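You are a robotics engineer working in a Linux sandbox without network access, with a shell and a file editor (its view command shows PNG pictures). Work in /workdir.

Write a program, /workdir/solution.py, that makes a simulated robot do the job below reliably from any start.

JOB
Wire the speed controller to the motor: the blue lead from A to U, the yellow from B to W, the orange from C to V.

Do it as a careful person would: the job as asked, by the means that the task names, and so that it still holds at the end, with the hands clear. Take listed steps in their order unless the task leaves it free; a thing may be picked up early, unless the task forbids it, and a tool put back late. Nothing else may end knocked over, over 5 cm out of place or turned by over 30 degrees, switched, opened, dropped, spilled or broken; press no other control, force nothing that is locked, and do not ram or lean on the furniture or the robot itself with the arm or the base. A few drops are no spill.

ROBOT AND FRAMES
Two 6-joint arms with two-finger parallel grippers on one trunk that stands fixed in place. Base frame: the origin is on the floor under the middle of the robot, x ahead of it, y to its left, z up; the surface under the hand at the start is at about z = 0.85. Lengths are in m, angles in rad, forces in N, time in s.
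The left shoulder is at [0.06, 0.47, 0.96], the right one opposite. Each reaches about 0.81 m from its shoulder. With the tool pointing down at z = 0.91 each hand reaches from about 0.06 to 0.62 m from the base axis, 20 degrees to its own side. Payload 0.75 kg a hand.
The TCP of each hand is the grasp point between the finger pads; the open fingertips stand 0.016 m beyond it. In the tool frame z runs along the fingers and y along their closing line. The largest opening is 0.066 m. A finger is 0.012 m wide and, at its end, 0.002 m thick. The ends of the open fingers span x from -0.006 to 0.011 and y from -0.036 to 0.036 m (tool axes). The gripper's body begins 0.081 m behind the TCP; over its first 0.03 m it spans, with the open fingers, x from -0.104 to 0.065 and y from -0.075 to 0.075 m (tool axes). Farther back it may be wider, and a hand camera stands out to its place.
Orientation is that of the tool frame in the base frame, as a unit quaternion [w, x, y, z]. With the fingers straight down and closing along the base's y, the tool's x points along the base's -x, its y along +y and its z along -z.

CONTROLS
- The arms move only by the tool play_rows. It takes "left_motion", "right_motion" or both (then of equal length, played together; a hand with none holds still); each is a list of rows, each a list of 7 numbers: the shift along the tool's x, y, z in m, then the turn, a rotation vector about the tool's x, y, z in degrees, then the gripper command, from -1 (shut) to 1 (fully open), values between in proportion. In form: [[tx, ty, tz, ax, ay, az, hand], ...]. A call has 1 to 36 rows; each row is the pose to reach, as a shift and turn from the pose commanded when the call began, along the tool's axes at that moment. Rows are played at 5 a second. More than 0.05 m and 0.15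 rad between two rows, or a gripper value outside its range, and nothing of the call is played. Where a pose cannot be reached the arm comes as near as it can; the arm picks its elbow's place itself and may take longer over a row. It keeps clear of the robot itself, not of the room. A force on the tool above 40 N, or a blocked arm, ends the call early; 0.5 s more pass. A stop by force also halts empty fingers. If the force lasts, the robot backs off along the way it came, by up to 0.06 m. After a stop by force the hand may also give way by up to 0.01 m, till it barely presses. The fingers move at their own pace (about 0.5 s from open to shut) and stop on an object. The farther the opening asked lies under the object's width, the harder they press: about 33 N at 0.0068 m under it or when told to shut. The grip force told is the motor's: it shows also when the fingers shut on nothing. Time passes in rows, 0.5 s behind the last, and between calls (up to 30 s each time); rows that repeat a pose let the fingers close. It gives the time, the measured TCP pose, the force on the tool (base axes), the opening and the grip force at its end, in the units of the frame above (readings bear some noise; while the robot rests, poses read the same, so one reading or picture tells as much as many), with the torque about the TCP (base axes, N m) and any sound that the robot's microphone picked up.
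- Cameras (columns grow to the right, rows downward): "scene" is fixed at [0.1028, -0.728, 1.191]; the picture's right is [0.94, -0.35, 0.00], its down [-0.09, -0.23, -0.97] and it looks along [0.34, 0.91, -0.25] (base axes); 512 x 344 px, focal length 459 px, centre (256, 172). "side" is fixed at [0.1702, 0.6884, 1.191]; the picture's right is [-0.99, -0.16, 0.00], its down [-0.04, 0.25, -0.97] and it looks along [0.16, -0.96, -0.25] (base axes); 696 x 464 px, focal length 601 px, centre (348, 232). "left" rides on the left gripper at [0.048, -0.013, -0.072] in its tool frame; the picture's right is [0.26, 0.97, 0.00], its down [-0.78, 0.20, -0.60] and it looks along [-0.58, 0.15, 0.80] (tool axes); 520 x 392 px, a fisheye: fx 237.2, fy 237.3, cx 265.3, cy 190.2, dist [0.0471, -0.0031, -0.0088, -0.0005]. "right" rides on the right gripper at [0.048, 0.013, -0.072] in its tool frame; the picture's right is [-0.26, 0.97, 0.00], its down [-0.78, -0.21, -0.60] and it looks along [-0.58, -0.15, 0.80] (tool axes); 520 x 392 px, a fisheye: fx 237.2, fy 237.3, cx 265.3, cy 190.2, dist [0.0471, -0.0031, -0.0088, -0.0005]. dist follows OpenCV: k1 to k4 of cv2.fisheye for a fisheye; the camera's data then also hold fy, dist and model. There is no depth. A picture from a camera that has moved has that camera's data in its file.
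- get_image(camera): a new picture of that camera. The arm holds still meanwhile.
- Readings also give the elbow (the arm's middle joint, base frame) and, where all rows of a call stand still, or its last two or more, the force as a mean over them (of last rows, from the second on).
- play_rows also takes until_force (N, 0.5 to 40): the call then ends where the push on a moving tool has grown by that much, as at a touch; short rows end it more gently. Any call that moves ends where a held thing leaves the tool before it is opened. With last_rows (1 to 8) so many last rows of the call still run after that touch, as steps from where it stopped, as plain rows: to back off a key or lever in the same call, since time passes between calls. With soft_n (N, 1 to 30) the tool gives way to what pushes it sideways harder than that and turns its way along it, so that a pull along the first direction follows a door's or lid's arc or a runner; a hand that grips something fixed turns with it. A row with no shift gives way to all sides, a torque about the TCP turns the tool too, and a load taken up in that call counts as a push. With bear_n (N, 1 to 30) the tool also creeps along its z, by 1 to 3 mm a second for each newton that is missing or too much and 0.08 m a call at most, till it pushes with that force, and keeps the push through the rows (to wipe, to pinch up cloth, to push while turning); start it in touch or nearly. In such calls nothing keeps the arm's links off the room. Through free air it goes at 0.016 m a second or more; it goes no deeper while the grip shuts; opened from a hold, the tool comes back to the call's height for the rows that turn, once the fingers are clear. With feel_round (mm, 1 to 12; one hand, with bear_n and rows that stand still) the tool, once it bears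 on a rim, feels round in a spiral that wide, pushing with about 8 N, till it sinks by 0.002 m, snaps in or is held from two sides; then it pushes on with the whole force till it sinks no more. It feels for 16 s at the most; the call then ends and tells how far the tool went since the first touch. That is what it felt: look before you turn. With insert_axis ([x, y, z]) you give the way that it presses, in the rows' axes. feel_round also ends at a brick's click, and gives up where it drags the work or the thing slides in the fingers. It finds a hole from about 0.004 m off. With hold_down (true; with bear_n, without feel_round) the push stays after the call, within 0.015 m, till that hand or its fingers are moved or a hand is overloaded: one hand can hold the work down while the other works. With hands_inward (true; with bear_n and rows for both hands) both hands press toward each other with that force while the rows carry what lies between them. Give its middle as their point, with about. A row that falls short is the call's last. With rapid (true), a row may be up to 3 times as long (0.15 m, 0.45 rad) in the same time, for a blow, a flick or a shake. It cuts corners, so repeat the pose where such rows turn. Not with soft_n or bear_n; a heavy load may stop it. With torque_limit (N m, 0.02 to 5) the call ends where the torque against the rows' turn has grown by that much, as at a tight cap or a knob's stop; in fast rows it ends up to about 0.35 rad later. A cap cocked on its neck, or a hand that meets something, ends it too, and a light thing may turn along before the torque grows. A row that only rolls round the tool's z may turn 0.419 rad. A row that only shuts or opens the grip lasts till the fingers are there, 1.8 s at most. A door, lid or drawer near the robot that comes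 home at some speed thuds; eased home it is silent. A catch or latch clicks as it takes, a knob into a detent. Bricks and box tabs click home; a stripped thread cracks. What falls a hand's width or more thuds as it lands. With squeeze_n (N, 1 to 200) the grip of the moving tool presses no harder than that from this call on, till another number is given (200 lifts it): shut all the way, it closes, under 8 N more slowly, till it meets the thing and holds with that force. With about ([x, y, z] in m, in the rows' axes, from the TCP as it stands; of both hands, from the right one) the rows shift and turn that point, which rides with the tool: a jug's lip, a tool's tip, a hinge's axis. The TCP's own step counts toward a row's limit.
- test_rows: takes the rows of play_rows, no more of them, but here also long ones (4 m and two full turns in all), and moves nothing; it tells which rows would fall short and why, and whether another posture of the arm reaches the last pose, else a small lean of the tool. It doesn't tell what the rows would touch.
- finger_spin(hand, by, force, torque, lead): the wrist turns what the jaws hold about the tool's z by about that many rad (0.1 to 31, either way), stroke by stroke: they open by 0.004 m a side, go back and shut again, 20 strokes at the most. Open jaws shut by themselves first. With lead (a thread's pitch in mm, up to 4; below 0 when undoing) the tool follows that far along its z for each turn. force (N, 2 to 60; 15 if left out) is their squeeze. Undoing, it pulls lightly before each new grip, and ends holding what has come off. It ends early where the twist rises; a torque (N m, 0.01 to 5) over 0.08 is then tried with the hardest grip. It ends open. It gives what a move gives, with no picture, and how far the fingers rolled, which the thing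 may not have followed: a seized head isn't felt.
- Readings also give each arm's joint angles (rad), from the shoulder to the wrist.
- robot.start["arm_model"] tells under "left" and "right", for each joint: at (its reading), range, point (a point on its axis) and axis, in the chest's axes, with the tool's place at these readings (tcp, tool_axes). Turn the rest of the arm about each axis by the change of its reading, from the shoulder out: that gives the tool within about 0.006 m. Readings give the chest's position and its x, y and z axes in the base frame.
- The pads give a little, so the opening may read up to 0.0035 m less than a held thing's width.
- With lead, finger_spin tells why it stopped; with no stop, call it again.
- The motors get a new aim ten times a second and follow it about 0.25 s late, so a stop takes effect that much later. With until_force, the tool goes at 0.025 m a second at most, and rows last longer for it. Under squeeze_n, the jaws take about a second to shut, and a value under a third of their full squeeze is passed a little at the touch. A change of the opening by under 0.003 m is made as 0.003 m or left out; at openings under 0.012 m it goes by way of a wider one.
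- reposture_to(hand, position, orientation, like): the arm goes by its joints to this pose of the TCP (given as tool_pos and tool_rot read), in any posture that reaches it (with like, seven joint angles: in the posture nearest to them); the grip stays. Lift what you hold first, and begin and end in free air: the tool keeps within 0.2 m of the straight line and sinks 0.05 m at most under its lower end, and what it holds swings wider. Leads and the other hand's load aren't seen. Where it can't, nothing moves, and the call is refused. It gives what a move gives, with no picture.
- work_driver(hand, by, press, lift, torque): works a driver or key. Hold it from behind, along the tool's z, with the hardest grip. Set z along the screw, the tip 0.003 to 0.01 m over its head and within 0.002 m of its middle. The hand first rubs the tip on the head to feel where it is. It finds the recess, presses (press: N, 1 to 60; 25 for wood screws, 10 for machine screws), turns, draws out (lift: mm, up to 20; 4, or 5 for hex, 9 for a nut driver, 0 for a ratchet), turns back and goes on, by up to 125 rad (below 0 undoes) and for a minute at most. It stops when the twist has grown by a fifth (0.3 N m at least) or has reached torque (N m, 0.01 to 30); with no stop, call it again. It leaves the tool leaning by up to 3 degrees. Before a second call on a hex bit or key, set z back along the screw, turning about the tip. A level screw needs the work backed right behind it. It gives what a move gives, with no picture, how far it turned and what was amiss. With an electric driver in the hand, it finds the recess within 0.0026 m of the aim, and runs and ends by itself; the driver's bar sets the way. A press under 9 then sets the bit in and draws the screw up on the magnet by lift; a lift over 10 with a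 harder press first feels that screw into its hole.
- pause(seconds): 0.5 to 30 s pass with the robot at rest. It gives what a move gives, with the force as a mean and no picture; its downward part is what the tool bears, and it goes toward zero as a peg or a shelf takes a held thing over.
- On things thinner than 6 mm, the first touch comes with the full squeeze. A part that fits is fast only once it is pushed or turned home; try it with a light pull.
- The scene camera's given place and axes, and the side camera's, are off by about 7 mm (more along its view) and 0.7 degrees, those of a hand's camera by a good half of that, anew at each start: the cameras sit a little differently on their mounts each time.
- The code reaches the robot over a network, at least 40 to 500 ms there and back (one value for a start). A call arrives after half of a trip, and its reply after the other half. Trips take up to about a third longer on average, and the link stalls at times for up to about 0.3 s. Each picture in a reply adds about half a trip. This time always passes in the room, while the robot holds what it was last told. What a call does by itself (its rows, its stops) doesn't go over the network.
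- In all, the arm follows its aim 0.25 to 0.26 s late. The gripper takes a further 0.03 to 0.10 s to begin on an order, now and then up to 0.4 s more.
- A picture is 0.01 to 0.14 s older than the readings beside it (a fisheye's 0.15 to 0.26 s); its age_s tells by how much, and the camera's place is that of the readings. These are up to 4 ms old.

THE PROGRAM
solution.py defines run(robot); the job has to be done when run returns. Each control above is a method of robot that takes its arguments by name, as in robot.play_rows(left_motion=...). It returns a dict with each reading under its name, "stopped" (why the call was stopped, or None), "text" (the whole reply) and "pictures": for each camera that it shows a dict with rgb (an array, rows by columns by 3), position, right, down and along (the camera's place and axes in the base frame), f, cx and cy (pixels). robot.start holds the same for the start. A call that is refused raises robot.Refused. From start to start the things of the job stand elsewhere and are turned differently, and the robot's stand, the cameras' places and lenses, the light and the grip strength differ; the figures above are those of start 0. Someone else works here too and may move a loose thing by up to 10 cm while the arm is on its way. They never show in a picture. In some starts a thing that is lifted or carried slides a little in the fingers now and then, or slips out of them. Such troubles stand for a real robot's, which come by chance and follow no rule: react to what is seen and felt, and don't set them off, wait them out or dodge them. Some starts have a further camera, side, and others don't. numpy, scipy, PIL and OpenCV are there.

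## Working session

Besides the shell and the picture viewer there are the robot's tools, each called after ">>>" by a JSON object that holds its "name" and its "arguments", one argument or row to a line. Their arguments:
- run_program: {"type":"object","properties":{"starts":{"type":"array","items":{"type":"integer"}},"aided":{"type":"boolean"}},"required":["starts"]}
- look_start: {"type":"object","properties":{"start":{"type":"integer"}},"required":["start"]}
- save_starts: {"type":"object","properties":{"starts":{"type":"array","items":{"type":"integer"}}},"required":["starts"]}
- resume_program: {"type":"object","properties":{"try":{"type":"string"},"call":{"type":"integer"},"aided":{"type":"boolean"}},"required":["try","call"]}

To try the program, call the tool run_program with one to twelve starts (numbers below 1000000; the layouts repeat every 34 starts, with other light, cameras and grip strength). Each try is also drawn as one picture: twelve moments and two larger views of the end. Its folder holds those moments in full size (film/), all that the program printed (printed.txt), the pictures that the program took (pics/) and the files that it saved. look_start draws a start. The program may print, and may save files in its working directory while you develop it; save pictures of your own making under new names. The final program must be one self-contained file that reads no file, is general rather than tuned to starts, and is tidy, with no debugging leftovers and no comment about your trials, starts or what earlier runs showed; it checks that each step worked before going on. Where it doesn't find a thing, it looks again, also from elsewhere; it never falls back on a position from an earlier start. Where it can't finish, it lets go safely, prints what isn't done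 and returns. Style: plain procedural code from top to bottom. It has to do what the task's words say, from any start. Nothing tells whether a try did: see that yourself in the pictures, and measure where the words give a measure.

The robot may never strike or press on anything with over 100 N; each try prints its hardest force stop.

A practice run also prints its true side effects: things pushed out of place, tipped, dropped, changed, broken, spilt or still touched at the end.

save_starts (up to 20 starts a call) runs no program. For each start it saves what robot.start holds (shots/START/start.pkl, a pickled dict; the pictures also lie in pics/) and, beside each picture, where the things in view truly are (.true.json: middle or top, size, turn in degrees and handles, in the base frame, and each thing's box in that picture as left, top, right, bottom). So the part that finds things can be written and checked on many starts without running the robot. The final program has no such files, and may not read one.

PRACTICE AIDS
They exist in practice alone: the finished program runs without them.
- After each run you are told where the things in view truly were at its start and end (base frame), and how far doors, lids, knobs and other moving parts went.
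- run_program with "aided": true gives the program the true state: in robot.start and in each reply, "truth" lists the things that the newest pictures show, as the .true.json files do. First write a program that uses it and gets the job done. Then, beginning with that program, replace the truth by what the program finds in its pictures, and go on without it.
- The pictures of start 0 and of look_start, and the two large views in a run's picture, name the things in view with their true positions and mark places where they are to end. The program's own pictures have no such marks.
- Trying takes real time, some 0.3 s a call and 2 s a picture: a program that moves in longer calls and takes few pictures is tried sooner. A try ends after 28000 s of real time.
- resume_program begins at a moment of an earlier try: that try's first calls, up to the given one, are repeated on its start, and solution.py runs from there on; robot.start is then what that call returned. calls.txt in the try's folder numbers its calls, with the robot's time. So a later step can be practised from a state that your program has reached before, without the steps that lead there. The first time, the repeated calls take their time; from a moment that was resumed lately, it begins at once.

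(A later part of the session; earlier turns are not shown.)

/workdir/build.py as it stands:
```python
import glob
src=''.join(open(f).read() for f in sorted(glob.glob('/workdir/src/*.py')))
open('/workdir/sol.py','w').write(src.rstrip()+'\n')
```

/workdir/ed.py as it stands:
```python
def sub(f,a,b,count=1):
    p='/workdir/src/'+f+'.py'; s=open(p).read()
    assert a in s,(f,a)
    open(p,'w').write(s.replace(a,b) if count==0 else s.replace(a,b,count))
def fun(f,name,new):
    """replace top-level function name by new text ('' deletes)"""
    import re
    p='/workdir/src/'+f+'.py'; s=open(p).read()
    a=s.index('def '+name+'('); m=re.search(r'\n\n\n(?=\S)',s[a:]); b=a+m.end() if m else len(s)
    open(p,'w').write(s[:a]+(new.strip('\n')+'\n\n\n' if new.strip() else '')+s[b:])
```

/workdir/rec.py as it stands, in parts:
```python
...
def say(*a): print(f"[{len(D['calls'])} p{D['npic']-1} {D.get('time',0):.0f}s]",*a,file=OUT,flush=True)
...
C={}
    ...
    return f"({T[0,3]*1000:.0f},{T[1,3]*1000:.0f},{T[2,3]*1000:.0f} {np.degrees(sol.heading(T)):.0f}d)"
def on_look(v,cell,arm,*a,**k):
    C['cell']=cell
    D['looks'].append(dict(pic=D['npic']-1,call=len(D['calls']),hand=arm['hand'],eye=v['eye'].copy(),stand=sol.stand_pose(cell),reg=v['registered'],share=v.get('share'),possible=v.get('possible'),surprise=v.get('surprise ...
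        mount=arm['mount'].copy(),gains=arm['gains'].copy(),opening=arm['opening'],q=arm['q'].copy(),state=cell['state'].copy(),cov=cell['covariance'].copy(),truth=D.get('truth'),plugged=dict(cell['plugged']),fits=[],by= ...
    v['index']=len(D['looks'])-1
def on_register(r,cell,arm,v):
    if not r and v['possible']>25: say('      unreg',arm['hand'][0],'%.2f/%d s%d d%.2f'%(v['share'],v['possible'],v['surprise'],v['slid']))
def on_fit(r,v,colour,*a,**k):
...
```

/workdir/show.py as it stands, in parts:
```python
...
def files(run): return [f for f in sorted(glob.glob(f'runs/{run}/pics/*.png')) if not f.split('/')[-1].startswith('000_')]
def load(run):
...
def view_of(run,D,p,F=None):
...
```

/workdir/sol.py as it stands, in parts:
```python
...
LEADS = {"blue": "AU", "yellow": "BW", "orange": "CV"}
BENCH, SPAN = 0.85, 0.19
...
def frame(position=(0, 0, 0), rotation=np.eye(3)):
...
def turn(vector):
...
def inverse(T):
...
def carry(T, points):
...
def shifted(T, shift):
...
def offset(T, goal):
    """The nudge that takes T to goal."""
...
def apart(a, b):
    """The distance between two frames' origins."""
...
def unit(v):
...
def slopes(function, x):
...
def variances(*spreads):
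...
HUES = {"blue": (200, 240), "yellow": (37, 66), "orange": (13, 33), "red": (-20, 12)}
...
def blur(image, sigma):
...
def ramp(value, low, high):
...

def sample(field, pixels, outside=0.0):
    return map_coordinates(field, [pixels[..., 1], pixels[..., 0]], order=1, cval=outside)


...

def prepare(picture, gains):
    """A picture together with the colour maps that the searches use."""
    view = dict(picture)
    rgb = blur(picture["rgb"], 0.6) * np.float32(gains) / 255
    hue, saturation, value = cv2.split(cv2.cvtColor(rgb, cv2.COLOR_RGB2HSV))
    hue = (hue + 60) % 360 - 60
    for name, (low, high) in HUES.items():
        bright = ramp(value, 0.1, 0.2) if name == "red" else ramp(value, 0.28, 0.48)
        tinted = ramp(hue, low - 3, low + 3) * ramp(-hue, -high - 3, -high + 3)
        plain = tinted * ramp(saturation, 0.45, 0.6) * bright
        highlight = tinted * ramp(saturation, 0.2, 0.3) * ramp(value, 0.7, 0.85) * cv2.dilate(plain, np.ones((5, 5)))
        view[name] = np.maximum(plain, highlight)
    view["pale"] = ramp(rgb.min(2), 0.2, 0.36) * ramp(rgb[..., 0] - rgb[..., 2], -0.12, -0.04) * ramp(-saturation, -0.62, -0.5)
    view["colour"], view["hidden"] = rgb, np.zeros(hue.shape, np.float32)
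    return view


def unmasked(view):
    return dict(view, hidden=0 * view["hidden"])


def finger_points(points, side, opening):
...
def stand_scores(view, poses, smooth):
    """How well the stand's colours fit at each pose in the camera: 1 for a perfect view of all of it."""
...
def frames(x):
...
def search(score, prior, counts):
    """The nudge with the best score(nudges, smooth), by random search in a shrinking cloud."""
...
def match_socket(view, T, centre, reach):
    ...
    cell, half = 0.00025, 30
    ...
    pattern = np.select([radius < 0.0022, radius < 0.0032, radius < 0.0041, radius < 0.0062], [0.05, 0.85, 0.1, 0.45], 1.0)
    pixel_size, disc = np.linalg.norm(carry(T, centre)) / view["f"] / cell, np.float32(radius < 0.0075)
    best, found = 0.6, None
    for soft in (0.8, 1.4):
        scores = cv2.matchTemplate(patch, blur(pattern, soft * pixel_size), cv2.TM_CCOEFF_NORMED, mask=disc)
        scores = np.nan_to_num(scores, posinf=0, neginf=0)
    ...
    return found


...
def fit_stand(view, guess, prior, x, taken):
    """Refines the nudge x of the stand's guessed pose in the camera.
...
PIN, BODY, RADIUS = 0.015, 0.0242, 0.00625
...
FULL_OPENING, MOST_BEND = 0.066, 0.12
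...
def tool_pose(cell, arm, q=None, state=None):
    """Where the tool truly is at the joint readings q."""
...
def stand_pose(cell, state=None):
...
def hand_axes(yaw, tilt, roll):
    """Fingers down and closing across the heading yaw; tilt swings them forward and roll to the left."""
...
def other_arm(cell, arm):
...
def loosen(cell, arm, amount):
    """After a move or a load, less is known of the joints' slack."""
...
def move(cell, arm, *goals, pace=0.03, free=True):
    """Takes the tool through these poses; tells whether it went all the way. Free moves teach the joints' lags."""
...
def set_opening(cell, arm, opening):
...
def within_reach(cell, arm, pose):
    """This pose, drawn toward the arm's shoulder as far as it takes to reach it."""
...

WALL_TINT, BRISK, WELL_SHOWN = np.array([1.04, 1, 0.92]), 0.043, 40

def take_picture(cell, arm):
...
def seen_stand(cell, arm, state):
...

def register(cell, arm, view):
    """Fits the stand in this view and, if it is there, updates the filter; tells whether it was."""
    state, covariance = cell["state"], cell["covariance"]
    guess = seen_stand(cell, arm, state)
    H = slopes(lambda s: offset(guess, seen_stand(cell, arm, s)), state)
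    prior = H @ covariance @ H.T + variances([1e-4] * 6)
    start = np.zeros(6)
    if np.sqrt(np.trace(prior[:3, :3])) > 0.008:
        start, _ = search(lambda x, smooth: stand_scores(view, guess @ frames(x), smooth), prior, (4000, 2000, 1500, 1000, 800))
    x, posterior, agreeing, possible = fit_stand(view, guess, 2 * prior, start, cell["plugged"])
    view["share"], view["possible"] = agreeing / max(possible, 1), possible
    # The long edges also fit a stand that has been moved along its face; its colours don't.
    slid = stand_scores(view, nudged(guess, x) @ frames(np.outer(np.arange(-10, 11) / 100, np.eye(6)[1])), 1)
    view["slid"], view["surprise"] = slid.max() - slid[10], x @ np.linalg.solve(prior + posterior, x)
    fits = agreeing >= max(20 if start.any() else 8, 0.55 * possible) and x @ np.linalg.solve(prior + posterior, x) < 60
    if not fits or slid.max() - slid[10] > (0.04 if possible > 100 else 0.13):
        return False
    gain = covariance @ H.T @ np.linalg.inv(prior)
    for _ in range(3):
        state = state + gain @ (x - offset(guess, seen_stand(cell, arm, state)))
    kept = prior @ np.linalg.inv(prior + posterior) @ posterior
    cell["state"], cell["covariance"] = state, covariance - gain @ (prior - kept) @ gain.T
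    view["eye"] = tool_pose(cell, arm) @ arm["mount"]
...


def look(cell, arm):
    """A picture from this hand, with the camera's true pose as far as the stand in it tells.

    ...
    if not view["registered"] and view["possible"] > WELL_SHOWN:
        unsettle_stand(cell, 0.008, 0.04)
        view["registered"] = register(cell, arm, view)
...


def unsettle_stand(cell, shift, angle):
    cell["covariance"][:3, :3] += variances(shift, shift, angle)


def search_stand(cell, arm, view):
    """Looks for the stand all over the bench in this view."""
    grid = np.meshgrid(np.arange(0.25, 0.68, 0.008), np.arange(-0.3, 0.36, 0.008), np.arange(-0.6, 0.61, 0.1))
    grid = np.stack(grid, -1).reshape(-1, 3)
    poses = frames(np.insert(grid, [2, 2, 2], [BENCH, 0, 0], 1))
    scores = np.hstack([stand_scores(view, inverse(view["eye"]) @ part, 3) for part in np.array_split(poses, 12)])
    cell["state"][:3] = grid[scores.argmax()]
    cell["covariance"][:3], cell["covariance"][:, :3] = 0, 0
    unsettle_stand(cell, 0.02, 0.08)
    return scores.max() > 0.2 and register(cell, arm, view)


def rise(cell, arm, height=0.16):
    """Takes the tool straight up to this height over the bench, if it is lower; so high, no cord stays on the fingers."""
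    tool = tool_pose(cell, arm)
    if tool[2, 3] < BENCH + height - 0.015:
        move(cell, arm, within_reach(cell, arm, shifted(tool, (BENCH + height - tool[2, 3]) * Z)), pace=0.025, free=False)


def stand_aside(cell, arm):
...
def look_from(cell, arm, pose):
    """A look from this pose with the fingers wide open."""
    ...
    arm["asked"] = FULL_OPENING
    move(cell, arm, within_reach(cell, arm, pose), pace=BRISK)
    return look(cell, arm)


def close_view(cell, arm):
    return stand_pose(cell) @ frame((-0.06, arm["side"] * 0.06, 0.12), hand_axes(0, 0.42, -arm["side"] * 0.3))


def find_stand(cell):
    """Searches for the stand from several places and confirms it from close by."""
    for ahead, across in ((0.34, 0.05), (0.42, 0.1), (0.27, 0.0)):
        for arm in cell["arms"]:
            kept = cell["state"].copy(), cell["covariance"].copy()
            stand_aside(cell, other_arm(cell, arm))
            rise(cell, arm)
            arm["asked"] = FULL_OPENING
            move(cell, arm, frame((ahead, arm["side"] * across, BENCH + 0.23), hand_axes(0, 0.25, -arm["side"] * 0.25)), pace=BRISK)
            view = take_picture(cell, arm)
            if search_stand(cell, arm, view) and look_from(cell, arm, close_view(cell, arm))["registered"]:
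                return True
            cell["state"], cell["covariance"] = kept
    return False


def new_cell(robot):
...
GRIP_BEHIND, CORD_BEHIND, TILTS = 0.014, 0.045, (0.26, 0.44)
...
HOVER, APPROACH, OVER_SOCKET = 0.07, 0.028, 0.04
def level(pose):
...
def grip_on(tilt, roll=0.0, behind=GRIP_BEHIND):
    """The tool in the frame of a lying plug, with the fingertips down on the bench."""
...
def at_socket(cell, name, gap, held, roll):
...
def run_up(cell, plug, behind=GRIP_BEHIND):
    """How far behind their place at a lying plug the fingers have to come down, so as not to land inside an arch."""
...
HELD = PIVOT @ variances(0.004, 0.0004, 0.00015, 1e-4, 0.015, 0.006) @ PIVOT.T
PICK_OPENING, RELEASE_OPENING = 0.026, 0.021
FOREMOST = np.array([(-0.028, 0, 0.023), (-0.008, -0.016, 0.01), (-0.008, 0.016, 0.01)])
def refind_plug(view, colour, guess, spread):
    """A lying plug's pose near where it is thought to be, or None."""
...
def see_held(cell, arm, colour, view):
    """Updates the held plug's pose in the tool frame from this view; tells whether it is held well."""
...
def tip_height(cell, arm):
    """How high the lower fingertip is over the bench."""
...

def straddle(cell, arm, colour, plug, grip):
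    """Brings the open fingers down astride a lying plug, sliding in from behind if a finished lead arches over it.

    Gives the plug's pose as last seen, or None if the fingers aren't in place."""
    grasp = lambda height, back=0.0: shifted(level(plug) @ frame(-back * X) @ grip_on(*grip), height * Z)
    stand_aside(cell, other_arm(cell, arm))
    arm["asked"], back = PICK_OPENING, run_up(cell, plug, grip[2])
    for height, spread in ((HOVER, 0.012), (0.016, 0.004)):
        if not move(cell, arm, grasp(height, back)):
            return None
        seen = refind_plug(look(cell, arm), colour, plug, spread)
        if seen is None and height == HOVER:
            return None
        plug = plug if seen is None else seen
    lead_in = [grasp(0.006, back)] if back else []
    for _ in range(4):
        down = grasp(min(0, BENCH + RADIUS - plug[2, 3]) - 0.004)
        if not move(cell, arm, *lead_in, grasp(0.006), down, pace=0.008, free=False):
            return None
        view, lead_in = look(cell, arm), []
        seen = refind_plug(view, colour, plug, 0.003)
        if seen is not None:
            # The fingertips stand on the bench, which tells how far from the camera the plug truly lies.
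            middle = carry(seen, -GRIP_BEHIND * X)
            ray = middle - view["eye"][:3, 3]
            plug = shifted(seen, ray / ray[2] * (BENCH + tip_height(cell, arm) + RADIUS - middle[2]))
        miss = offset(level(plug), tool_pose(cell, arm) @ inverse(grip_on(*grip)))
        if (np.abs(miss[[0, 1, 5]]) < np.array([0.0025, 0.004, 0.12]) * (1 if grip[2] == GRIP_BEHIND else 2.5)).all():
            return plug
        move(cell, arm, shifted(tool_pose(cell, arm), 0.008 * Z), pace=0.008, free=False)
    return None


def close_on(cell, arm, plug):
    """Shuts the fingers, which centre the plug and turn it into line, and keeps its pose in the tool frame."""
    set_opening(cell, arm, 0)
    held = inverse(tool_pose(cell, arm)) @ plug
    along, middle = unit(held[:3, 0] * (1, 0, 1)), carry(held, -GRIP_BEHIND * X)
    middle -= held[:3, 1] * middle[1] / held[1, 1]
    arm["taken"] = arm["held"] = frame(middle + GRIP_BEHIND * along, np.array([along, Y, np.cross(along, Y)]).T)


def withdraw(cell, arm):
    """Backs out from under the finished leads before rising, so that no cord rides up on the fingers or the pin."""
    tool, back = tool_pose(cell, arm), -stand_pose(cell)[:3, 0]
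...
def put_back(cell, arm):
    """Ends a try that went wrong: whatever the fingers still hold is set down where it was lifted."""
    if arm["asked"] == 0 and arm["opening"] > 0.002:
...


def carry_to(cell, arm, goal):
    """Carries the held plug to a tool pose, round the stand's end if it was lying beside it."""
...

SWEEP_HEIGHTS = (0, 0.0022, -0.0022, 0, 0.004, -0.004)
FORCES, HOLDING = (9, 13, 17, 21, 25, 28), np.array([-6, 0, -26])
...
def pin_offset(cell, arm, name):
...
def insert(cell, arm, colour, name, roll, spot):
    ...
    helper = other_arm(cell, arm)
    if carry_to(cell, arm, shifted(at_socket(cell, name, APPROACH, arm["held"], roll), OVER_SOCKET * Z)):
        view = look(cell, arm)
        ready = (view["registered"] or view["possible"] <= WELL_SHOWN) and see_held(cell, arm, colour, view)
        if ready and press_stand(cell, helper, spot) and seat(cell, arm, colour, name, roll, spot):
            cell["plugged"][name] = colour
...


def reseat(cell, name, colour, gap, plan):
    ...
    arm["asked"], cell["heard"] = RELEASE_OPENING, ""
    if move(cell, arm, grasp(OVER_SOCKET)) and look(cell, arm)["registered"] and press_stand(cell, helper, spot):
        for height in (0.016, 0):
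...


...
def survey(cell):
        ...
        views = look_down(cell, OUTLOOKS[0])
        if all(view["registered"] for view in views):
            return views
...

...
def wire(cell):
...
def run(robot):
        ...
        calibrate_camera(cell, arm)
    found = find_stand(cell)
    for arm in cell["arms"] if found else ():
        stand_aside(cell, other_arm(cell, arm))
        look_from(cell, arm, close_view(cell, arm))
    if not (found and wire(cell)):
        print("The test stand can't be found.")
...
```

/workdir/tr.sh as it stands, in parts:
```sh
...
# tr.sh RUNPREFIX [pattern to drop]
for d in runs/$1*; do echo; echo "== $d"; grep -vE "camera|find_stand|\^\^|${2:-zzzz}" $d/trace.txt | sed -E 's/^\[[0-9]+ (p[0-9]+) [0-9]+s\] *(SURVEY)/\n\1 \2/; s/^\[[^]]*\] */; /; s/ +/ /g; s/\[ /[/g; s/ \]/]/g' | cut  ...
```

```bash
cd /workdir && python3 - <<'E'
from ed import *
fun('b_pictures','prepare','''
def prepare(picture, gains):
    """A picture together with the colour maps that the searches use."""
    view = dict(picture)
    rgb = blur(picture["rgb"], 0.6) * np.float32(gains) / 255
    hue, saturation, value = cv2.split(cv2.cvtColor(rgb, cv2.COLOR_RGB2HSV))
    hue, dim, maps = (hue + 60) % 360 - 60, ramp(value, 0.1, 0.2), {}
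    for name, (low, high) in HUES.items():
        tinted = ramp(hue, low - 3, low + 3) * ramp(-hue, -high - 3, -high + 3)
        lit = tinted * ramp(saturation, 0.45, 0.6) * (dim if name == "red" else ramp(value, 0.28, 0.48))
        shaded = tinted * ramp(saturation, 0.62, 0.72) * dim
        gleaming = tinted * ramp(saturation, 0.2, 0.3) * ramp(value, 0.7, 0.85) * cv2.dilate(lit, disc(5))
        view[name] = maps[name] = np.maximum.reduce([lit, shaded, gleaming])
    for colour in LEADS:
        # Where another lead crosses this one, it goes on underneath.
        others = cv2.dilate(np.maximum.reduce([maps[other] for other in LEADS if other != colour]), disc(5))
        view[colour] = np.maximum(maps[colour], np.minimum(others, cv2.morphologyEx(maps[colour], cv2.MORPH_CLOSE, disc(17))))
    view["pale"] = ramp(rgb.min(2), 0.2, 0.36) * ramp(rgb[..., 0] - rgb[..., 2], -0.12, -0.04) * ramp(-saturation, -0.62, -0.5)
    view["colour"], view["hidden"] = rgb, np.zeros(hue.shape, np.float32)
    return view
''')
sub('b_pictures','''def sample(field''','''def disc(size):
    return cv2.getStructuringElement(cv2.MORPH_ELLIPSE, (size, size))


def sample(field''')
sub('c_stand','pixel_size, disc = ','pixel_size, mask = '); sub('c_stand','mask=disc','mask=mask')
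fun('f_looking','register','''
def register(cell, arm, view):
    """Fits the stand in this view and, if it is there, updates the filter; gives the share of points that fit, or 0."""
    state, covariance = cell["state"], cell["covariance"]
    guess = seen_stand(cell, arm, state)
    H = slopes(lambda s: offset(guess, seen_stand(cell, arm, s)), state)
    prior = H @ covariance @ H.T + variances([1e-4] * 6)
    start = np.zeros(6)
    if np.sqrt(np.trace(prior[:3, :3])) > 0.008:
        start, _ = search(lambda x, smooth: stand_scores(view, guess @ frames(x), smooth), prior, (4000, 2000, 1500, 1000, 800))
    x, posterior, agreeing, possible = fit_stand(view, guess, 2 * prior, start, cell["plugged"])
    view["share"], view["possible"], view["surprise"] = agreeing / max(possible, 1), possible, x @ np.linalg.solve(prior + posterior, x)
    enough = max(20, 0.55 * possible) if start.any() else max(8, 0.45 * possible)
    if agreeing < enough or x @ np.linalg.solve(prior + posterior, x) > 60:
        return 0
    gain = covariance @ H.T @ np.linalg.inv(prior)
    for _ in range(3):
        state = state + gain @ (x - offset(guess, seen_stand(cell, arm, state)))
    kept = prior @ np.linalg.inv(prior + posterior) @ posterior
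    cell["state"], cell["covariance"] = state, covariance - gain @ (prior - kept) @ gain.T
    return agreeing / max(possible, agreeing)
''')
fun('f_looking','look','''
def look(cell, arm, wary=False):
    """A picture from this hand, with the camera's true pose as far as the stand in it tells.

    A wary look also tries whether the stand fits better somewhere else, as it may have been moved."""
    view, moved = take_picture(cell, arm), belief(cell)
    view["fit"] = register(cell, arm, view)
    fit = search_stand(moved, arm, view) if wary and view["fit"] < 0.93 else 0
    if fit > view["fit"] + 0.08:
        view["fit"], cell["state"], cell["covariance"] = fit, moved["state"], moved["covariance"]
    view["eye"] = tool_pose(cell, arm) @ arm["mount"]
    return view
''')
fun('f_looking','unsettle_stand','')
fun('f_looking','search_stand','')
sub('f_looking','def look(cell','''def unsettle_stand(cell, shift, angle):
    cell["covariance"][:3, :3] += variances(shift, shift, angle)


def belief(cell):
    """A copy of the cell whose filter can be changed on trial."""
    return dict(cell, state=cell["state"].copy(), covariance=cell["covariance"].copy())


def search_stand(cell, arm, view):
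    """Looks for the stand all over the bench in this view; gives what register gives."""
    grid = np.meshgrid(np.arange(0.25, 0.68, 0.008), np.arange(-0.3, 0.36, 0.008), np.arange(-0.6, 0.61, 0.1))
    grid = np.stack(grid, -1).reshape(-1, 3)
    poses = frames(np.insert(grid, [2, 2, 2], [BENCH, 0, 0], 1))
    scores = np.hstack([stand_scores(view, inverse(view["eye"]) @ part, 3) for part in np.array_split(poses, 12)])
    cell["state"][:3] = grid[scores.argmax()]
    cell["covariance"][:3], cell["covariance"][:, :3] = 0, 0
    unsettle_stand(cell, 0.015, 0.08)
    return register(cell, arm, view) if scores.max() > 0.15 else 0


def look(cell''')
sub('f_looking','''    move(cell, arm, within_reach(cell, arm, pose), pace=BRISK)
    return look(cell, arm)''','''    move(cell, arm, within_reach(cell, arm, pose), pace=BRISK)
    return look(cell, arm, wary=True)''')
sub('f_looking','WALL_TINT, BRISK, WELL_SHOWN = np.array([1.04, 1, 0.92]), 0.043, 40','WALL_TINT, BRISK, GOOD_FIT = np.array([1.04, 1, 0.92]), 0.043, 0.68')
fun('f_looking','find_stand','''
def find_stand(cell):
    """Searches for the stand from several places and confirms it from close by with each hand."""
    for (ahead, across), arm in product(((0.34, 0.05), (0.42, 0.1), (0.27, 0.0)), cell["arms"]):
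        kept = belief(cell)
        stand_aside(cell, other_arm(cell, arm))
        rise(cell, arm)
        arm["asked"] = FULL_OPENING
        outlook = frame((ahead, arm["side"] * across, BENCH + 0.23), hand_axes(0, 0.25, -arm["side"] * 0.25))
        move(cell, arm, outlook, pace=BRISK)
        if search_stand(cell, arm, take_picture(cell, arm)) and all(
                look_closely(cell, hand) for hand in (arm, other_arm(cell, arm))):
            return True
        cell["state"], cell["covariance"] = kept["state"], kept["covariance"]
    return False
''')
fun('f_looking','close_view','''
def look_closely(cell, arm):
    """Tells whether this hand sees the stand well from close by."""
    stand_aside(cell, other_arm(cell, arm))
    close = frame((-0.06, arm["side"] * 0.06, 0.12), hand_axes(0, 0.42, -arm["side"] * 0.3))
    return look_from(cell, arm, stand_pose(cell) @ close)["fit"] > 0.55
''')
sub('i_wiring','all(view["registered"] for view in views)','all(view["fit"] > GOOD_FIT for view in views)')
sub('i_wiring','''    found = find_stand(cell)
    for arm in cell["arms"] if found else ():
        stand_aside(cell, other_arm(cell, arm))
        look_from(cell, arm, close_view(cell, arm))
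    if not (found and wire(cell)):''','''    if not (find_stand(cell) and wire(cell)):''')
sub('h_handling','''        view = look(cell, arm)
        ready = (view["registered"] or view["possible"] <= WELL_SHOWN) and see_held(cell, arm, colour, view)
''','''        view = look(cell, arm, wary=True)
        ready = view["fit"] and see_held(cell, arm, colour, view) and abs(pin_offset(cell, arm, name)[1]) < 0.015
''')
sub('h_handling','look(cell, arm)["registered"]','look(cell, arm)["fit"]')
sub('h_handling','SWEEP_HEIGHTS = (0, 0.0022, -0.0022, 0, 0.004, -0.004)','SWEEP_HEIGHTS = (-0.001, -0.0032, 0.0012, -0.001, -0.0052, 0.0032)')
fun('h_handling','close_on','''
def close_on(cell, arm, plug):
    """Shuts the fingers, which centre the plug and turn it into line, and keeps its pose in the tool frame.

    Once it is lifted, its pin points up a little."""
    set_opening(cell, arm, 0)
    held = inverse(tool_pose(cell, arm)) @ plug
    along, middle = turn(-PIN_RISE * Y) @ unit(held[:3, 0] * (1, 0, 1)), carry(held, -GRIP_BEHIND * X)
    middle -= held[:3, 1] * middle[1] / held[1, 1]
    arm["taken"] = arm["held"] = frame(middle + GRIP_BEHIND * along, np.array([along, Y, np.cross(along, Y)]).T)
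''')
sub('h_handling','PICK_OPENING, RELEASE_OPENING = 0.026, 0.021','PICK_OPENING, RELEASE_OPENING, PIN_RISE, LEAD_IN = 0.026, 0.021, 0.04, 0.01')
fun('h_handling','straddle','''
def straddle(cell, arm, colour, plug, grip):
    """Brings the open fingers astride a lying plug, sliding in from behind, under any finished lead that arches over it.

    Gives the plug's pose as last seen, or None if the fingers aren't in place."""
    grasp = lambda height, back=0.0: shifted(level(plug) @ frame(fix - back * X) @ grip_on(*grip), height * Z)
    miss = lambda: offset(level(plug), tool_pose(cell, arm) @ inverse(grip_on(*grip)))
    stand_aside(cell, other_arm(cell, arm))
    arm["asked"], back, fix = PICK_OPENING, max(run_up(cell, plug, grip[2]), LEAD_IN), np.zeros(3)
    for height, spread in ((HOVER, 0.012), (0.016, 0.004)):
        if not move(cell, arm, grasp(height, back)):
            return None
        seen = refind_plug(look(cell, arm), colour, plug, spread)
        if seen is None and height == HOVER:
            return None
        plug = plug if seen is None else seen
    for leeway in np.array([1, 1.3, 1.4, 1.5]) * (1 if grip[2] == GRIP_BEHIND else 2):
        down = min(0, BENCH + RADIUS - plug[2, 3]) - 0.004
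        if not move(cell, arm, grasp(0.007, back), grasp(0.005), grasp(down), pace=0.008, free=False):
            return None
        fix, back = fix - miss()[:3] * (0.7, 0.7, 0), LEAD_IN
        view = look(cell, arm)
        seen = refind_plug(view, colour, plug, 0.003)
        if seen is not None:
            # The fingertips stand on the bench, which tells how far from the camera the plug truly lies.
            middle = carry(seen, -GRIP_BEHIND * X)
            ray = middle - view["eye"][:3, 3]
            plug = shifted(seen, ray / ray[2] * (BENCH + tip_height(cell, arm) + RADIUS - middle[2]))
        if (np.abs(miss()[[0, 1, 5]]) < leeway * np.array([0.0025, 0.004, 0.12])).all():
            return plug
        move(cell, arm, shifted(tool_pose(cell, arm), 0.008 * Z), pace=0.008, free=False)
    return None
''')
s=open('rec.py').read()
s=s.replace("reg=v['registered']","reg=v['fit']").replace(" d%.2f'%(v['share'],v['possible'],v['surprise'],v['slid'])","'%(v['share'],v['possible'],v['surprise'])")
s=s.replace("def on_look(v,cell,arm,*a,**k):\n","def on_look(v,cell,arm,*a,**k):\n    if 'st' in C and np.abs(C['st']-cell['state'][:3]).max()>0.012 and np.abs(C['st']-cell['state'][:3])[:2].max()>0.008 and D['cells']: say('      STAND JUMP',(cell['state'][:3]-C['st'])*1000)\n    C['st']=cell['state'][:3].copy()\n")
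s=s.replace("if not r and v['possible']>25:","if not r and v['possible']>25 and sys._getframe(2).f_code.co_name=='look':")
open('rec.py','w').write(s)
E
python3 build.py; python3 - <<'E'
import numpy as np
from sol import *
h=inverse(grip_on(0.26)); a=turn(-PIN_RISE*Y)@h[:3,0]; print('pin z after rise',(grip_on(0.26)[:3,:3]@a).round(3))
import copy,show,sol,time
R=[]
for run in ('018_start0','018_start7','018_start20'):
    D=show.load(run); F=show.files(run); cell0=show.load('018_start0')['cells'][0][3]
    for L in [l for l in D['looks'] if l['by']=='insert']+[l for l in D['looks'] if l['by']=='look_from'][::4]:
        v0=show.view_of(run,D,L['pic'],F)
        for d in (0,0.012,-0.036,0.08):
            cell=copy.deepcopy(cell0); arm=cell['arms'][L['hand']=='right']; arm['q']=L['q']; arm['mount']=L['mount']
            cell['covariance']=L['cov'].copy(); cell['plugged']=L['plugged']; loosen(cell,arm,0.5); cell['state']=L['state'].copy(); cell['state'][1]+=d
            sol.take_picture=lambda c,a: dict(v0); t=time.time(); v=look(cell,arm,True)
            err=np.linalg.norm(offset(inverse(L['eye'])@L['stand'],seen_stand(cell,arm,cell['state']))[:3])
            R.append((L['by'],d,v['fit'],err,time.time()-t))
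for by in ('insert','look_from'):
    for d in (0,0.012,-0.036,0.08):
        A=np.array([r[2:] for r in R if r[:2]==(by,d)]); print(by,d,len(A),'unreg',(A[:,0]==0).sum(),'wrong',[(round(a[0],2),round(a[1],3)) for a in A.tolist() if a[0] and a[1]>0.005],'time',A[:,2].max().round(1))
E
```

```text
pin z after rise [0.999 0.    0.04 ]
insert 0 12 unreg 0 wrong [] time 1.6
insert 0.012 12 unreg 0 wrong [] time 1.7
insert -0.036 12 unreg 0 wrong [(0.58, 0.036)] time 1.7
insert 0.08 12 unreg 0 wrong [(0.46, 0.077)] time 1.7
look_from 0 16 unreg 0 wrong [] time 1.6
look_from 0.012 16 unreg 0 wrong [(0.93, 0.005)] time 1.7
look_from -0.036 16 unreg 0 wrong [(0.86, 0.015), (0.82, 0.015), (0.81, 0.014), (0.79, 0.014), (0.72, 0.023)] time 1.9
look_from 0.08 16 unreg 2 wrong [(0.51, 0.079), (0.52, 0.075), (0.56, 0.061)] time 1.9
```

```bash
cd /workdir && python3 - <<'E'
from ed import *
sub('f_looking','view["fit"] + 0.08','view["fit"] + 0.06')
sub('h_handling','''    if carry_to(cell, arm, shifted(at_socket(cell, name, APPROACH, arm["held"], roll), OVER_SOCKET * Z)):
''','''    over = lambda: shifted(at_socket(cell, name, APPROACH, arm["held"], roll), OVER_SOCKET * Z)
    if carry_to(cell, arm, over()):
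''')
sub('h_handling','abs(pin_offset(cell, arm, name)[1]) < 0.015','apart(tool_pose(cell, arm), over()) < 0.022')
E
python3 build.py; cat > br.py <<'E'
"""brief trace: br.py RUNPREFIX"""
import sys,glob,re
for d in sorted(glob.glob('runs/'+sys.argv[1]+'*'),key=lambda d:int(d.split('start')[-1])):
    out=[]
    try: lines=open(d+'/trace.txt').read().split('\n')
    except OSError: print(d,'no trace'); continue
    for l in lines:
        m=re.match(r'\[(\d+) (p-?\d+) (\d+)s\] *(.*)',l)
        if not m:
            if l.strip() and not l.startswith('  '): out.append(l[:100])
            continue
        c,p,t,s=m.groups(); s=re.sub(' +',' ',s)
        if s.startswith(('camera','find_stand True','press True','drawn True')): continue
        if s.startswith('SURVEY'): out.append('|'+p+(' '+s.split(']',1)[1] if s.split(']',1)[1].strip() else ''))
        elif s.startswith(('blue','yellow','orange')): out+=[s] if 'EXTRA' in s or '(' not in s else []
        elif s.startswith('pick'): out.append(re.sub(r'pick (.) \((-?\d+),(-?\d+),-?\d+ (-?\d+)d\).*run-up (\d+)',r'\1(\2,\3,\4)',s))
        elif s.startswith('insert'): out.append(s.split()[1])
        elif s.startswith('set down'): out.append(re.sub(r'set down \((-?\d+),(-?\d+).*',r'>(\1,\2)',s))
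        elif s.startswith('tip'): out.append('~')
        elif s.startswith('push'):
            F=re.findall(r'F(-?\d+)',s); out.append(('+' if 'True' in s else 'PUSHFAIL')+str(len(F)-1))
        elif s=='seated': pass
        elif s.startswith('real'): out.append('END '+t+'s '+s)
        else: out.append('{'+s[:90]+'}')
    print(d[5:],' '.join(out).replace('~ ','~'))
E
python3 br.py 018
```

```text
018_start0 |p9 r(-78,-116,0) >(-65,-9) |p16 r(-76,-217,-41) U ~+4 |p27 l(-44,-5,-16) A ~~~+3 |p42 l(-83,89,-11) >(-115,-19) |p48 l(-102,135,27) B ~+4 |p59 r(-114,-30,-42) W ~PUSHFAIL2 ~PUSHFAIL2 ~+3 |p76 l(-81,20,0) C ~+3 |p86 r(-80,-84,-35) V {unreg r 0.53/36 s0 d0.00} ~+2 |p97 END 568s real 1042 cpu 38
018_start3 |p9 r(-38,-132,-5) >(-67,-9) |p16 r(-47,-230,-43) U ~+4 |p27 l(-60,-14,-5) A ~+3 |p38 {DRAW OUT (-47,94,4 11d)} {refind failed 0.003 0.52} {shut on 0.0016} |p43 l(-108,76,-8) >(-138,41) |p50 l(-109,151,16) {PICK FAILED} |p58 l(-109,151,16) B ~+3 |p68 r(-129,22,-34) W ~+3 |p78 r(-61,-73,32) V ~+3 |p89 l(-110,16,42) C {unreg l 0.54/57 s1 d0.00} ~+3 |p99 END 647s real 997 cpu 40
018_start7 |p9 r(-48,-107,-3) >(-67,-9) |p16 r(-53,-204,-35) U ~+3 |p27 l(-44,6,-10) A ~+4 |p38 l(-109,109,-37) >(-130,-9) |p45 l(-101,136,22) B ~+4 |p55 r(-133,-26,-50) W ~~~+2 |p71 orange (-75,27,7 5d) (-75,-71,7 0d) EXTRA VIEWS 6 l(-75,27,5) {refind failed 0.004 0.38} {refind failed 0.003 0.27} C ~PUSHFAIL2 ~PUSHFAIL2 ~+4 |p91 r(-77,-76,-32) V {unreg l 0.00/32 s0 d0.03} ~+4 |p102 END 634s real 1145 cpu 44
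018_start20 {unreg l 0.99/103 s1 d0.04} {unreg l 1.00/102 s2 d0.04} {unreg l 1.02/102 s3 d0.09} {unreg l 1.02/101 s3 d0.08} END 71s real 68 cpu 9
```

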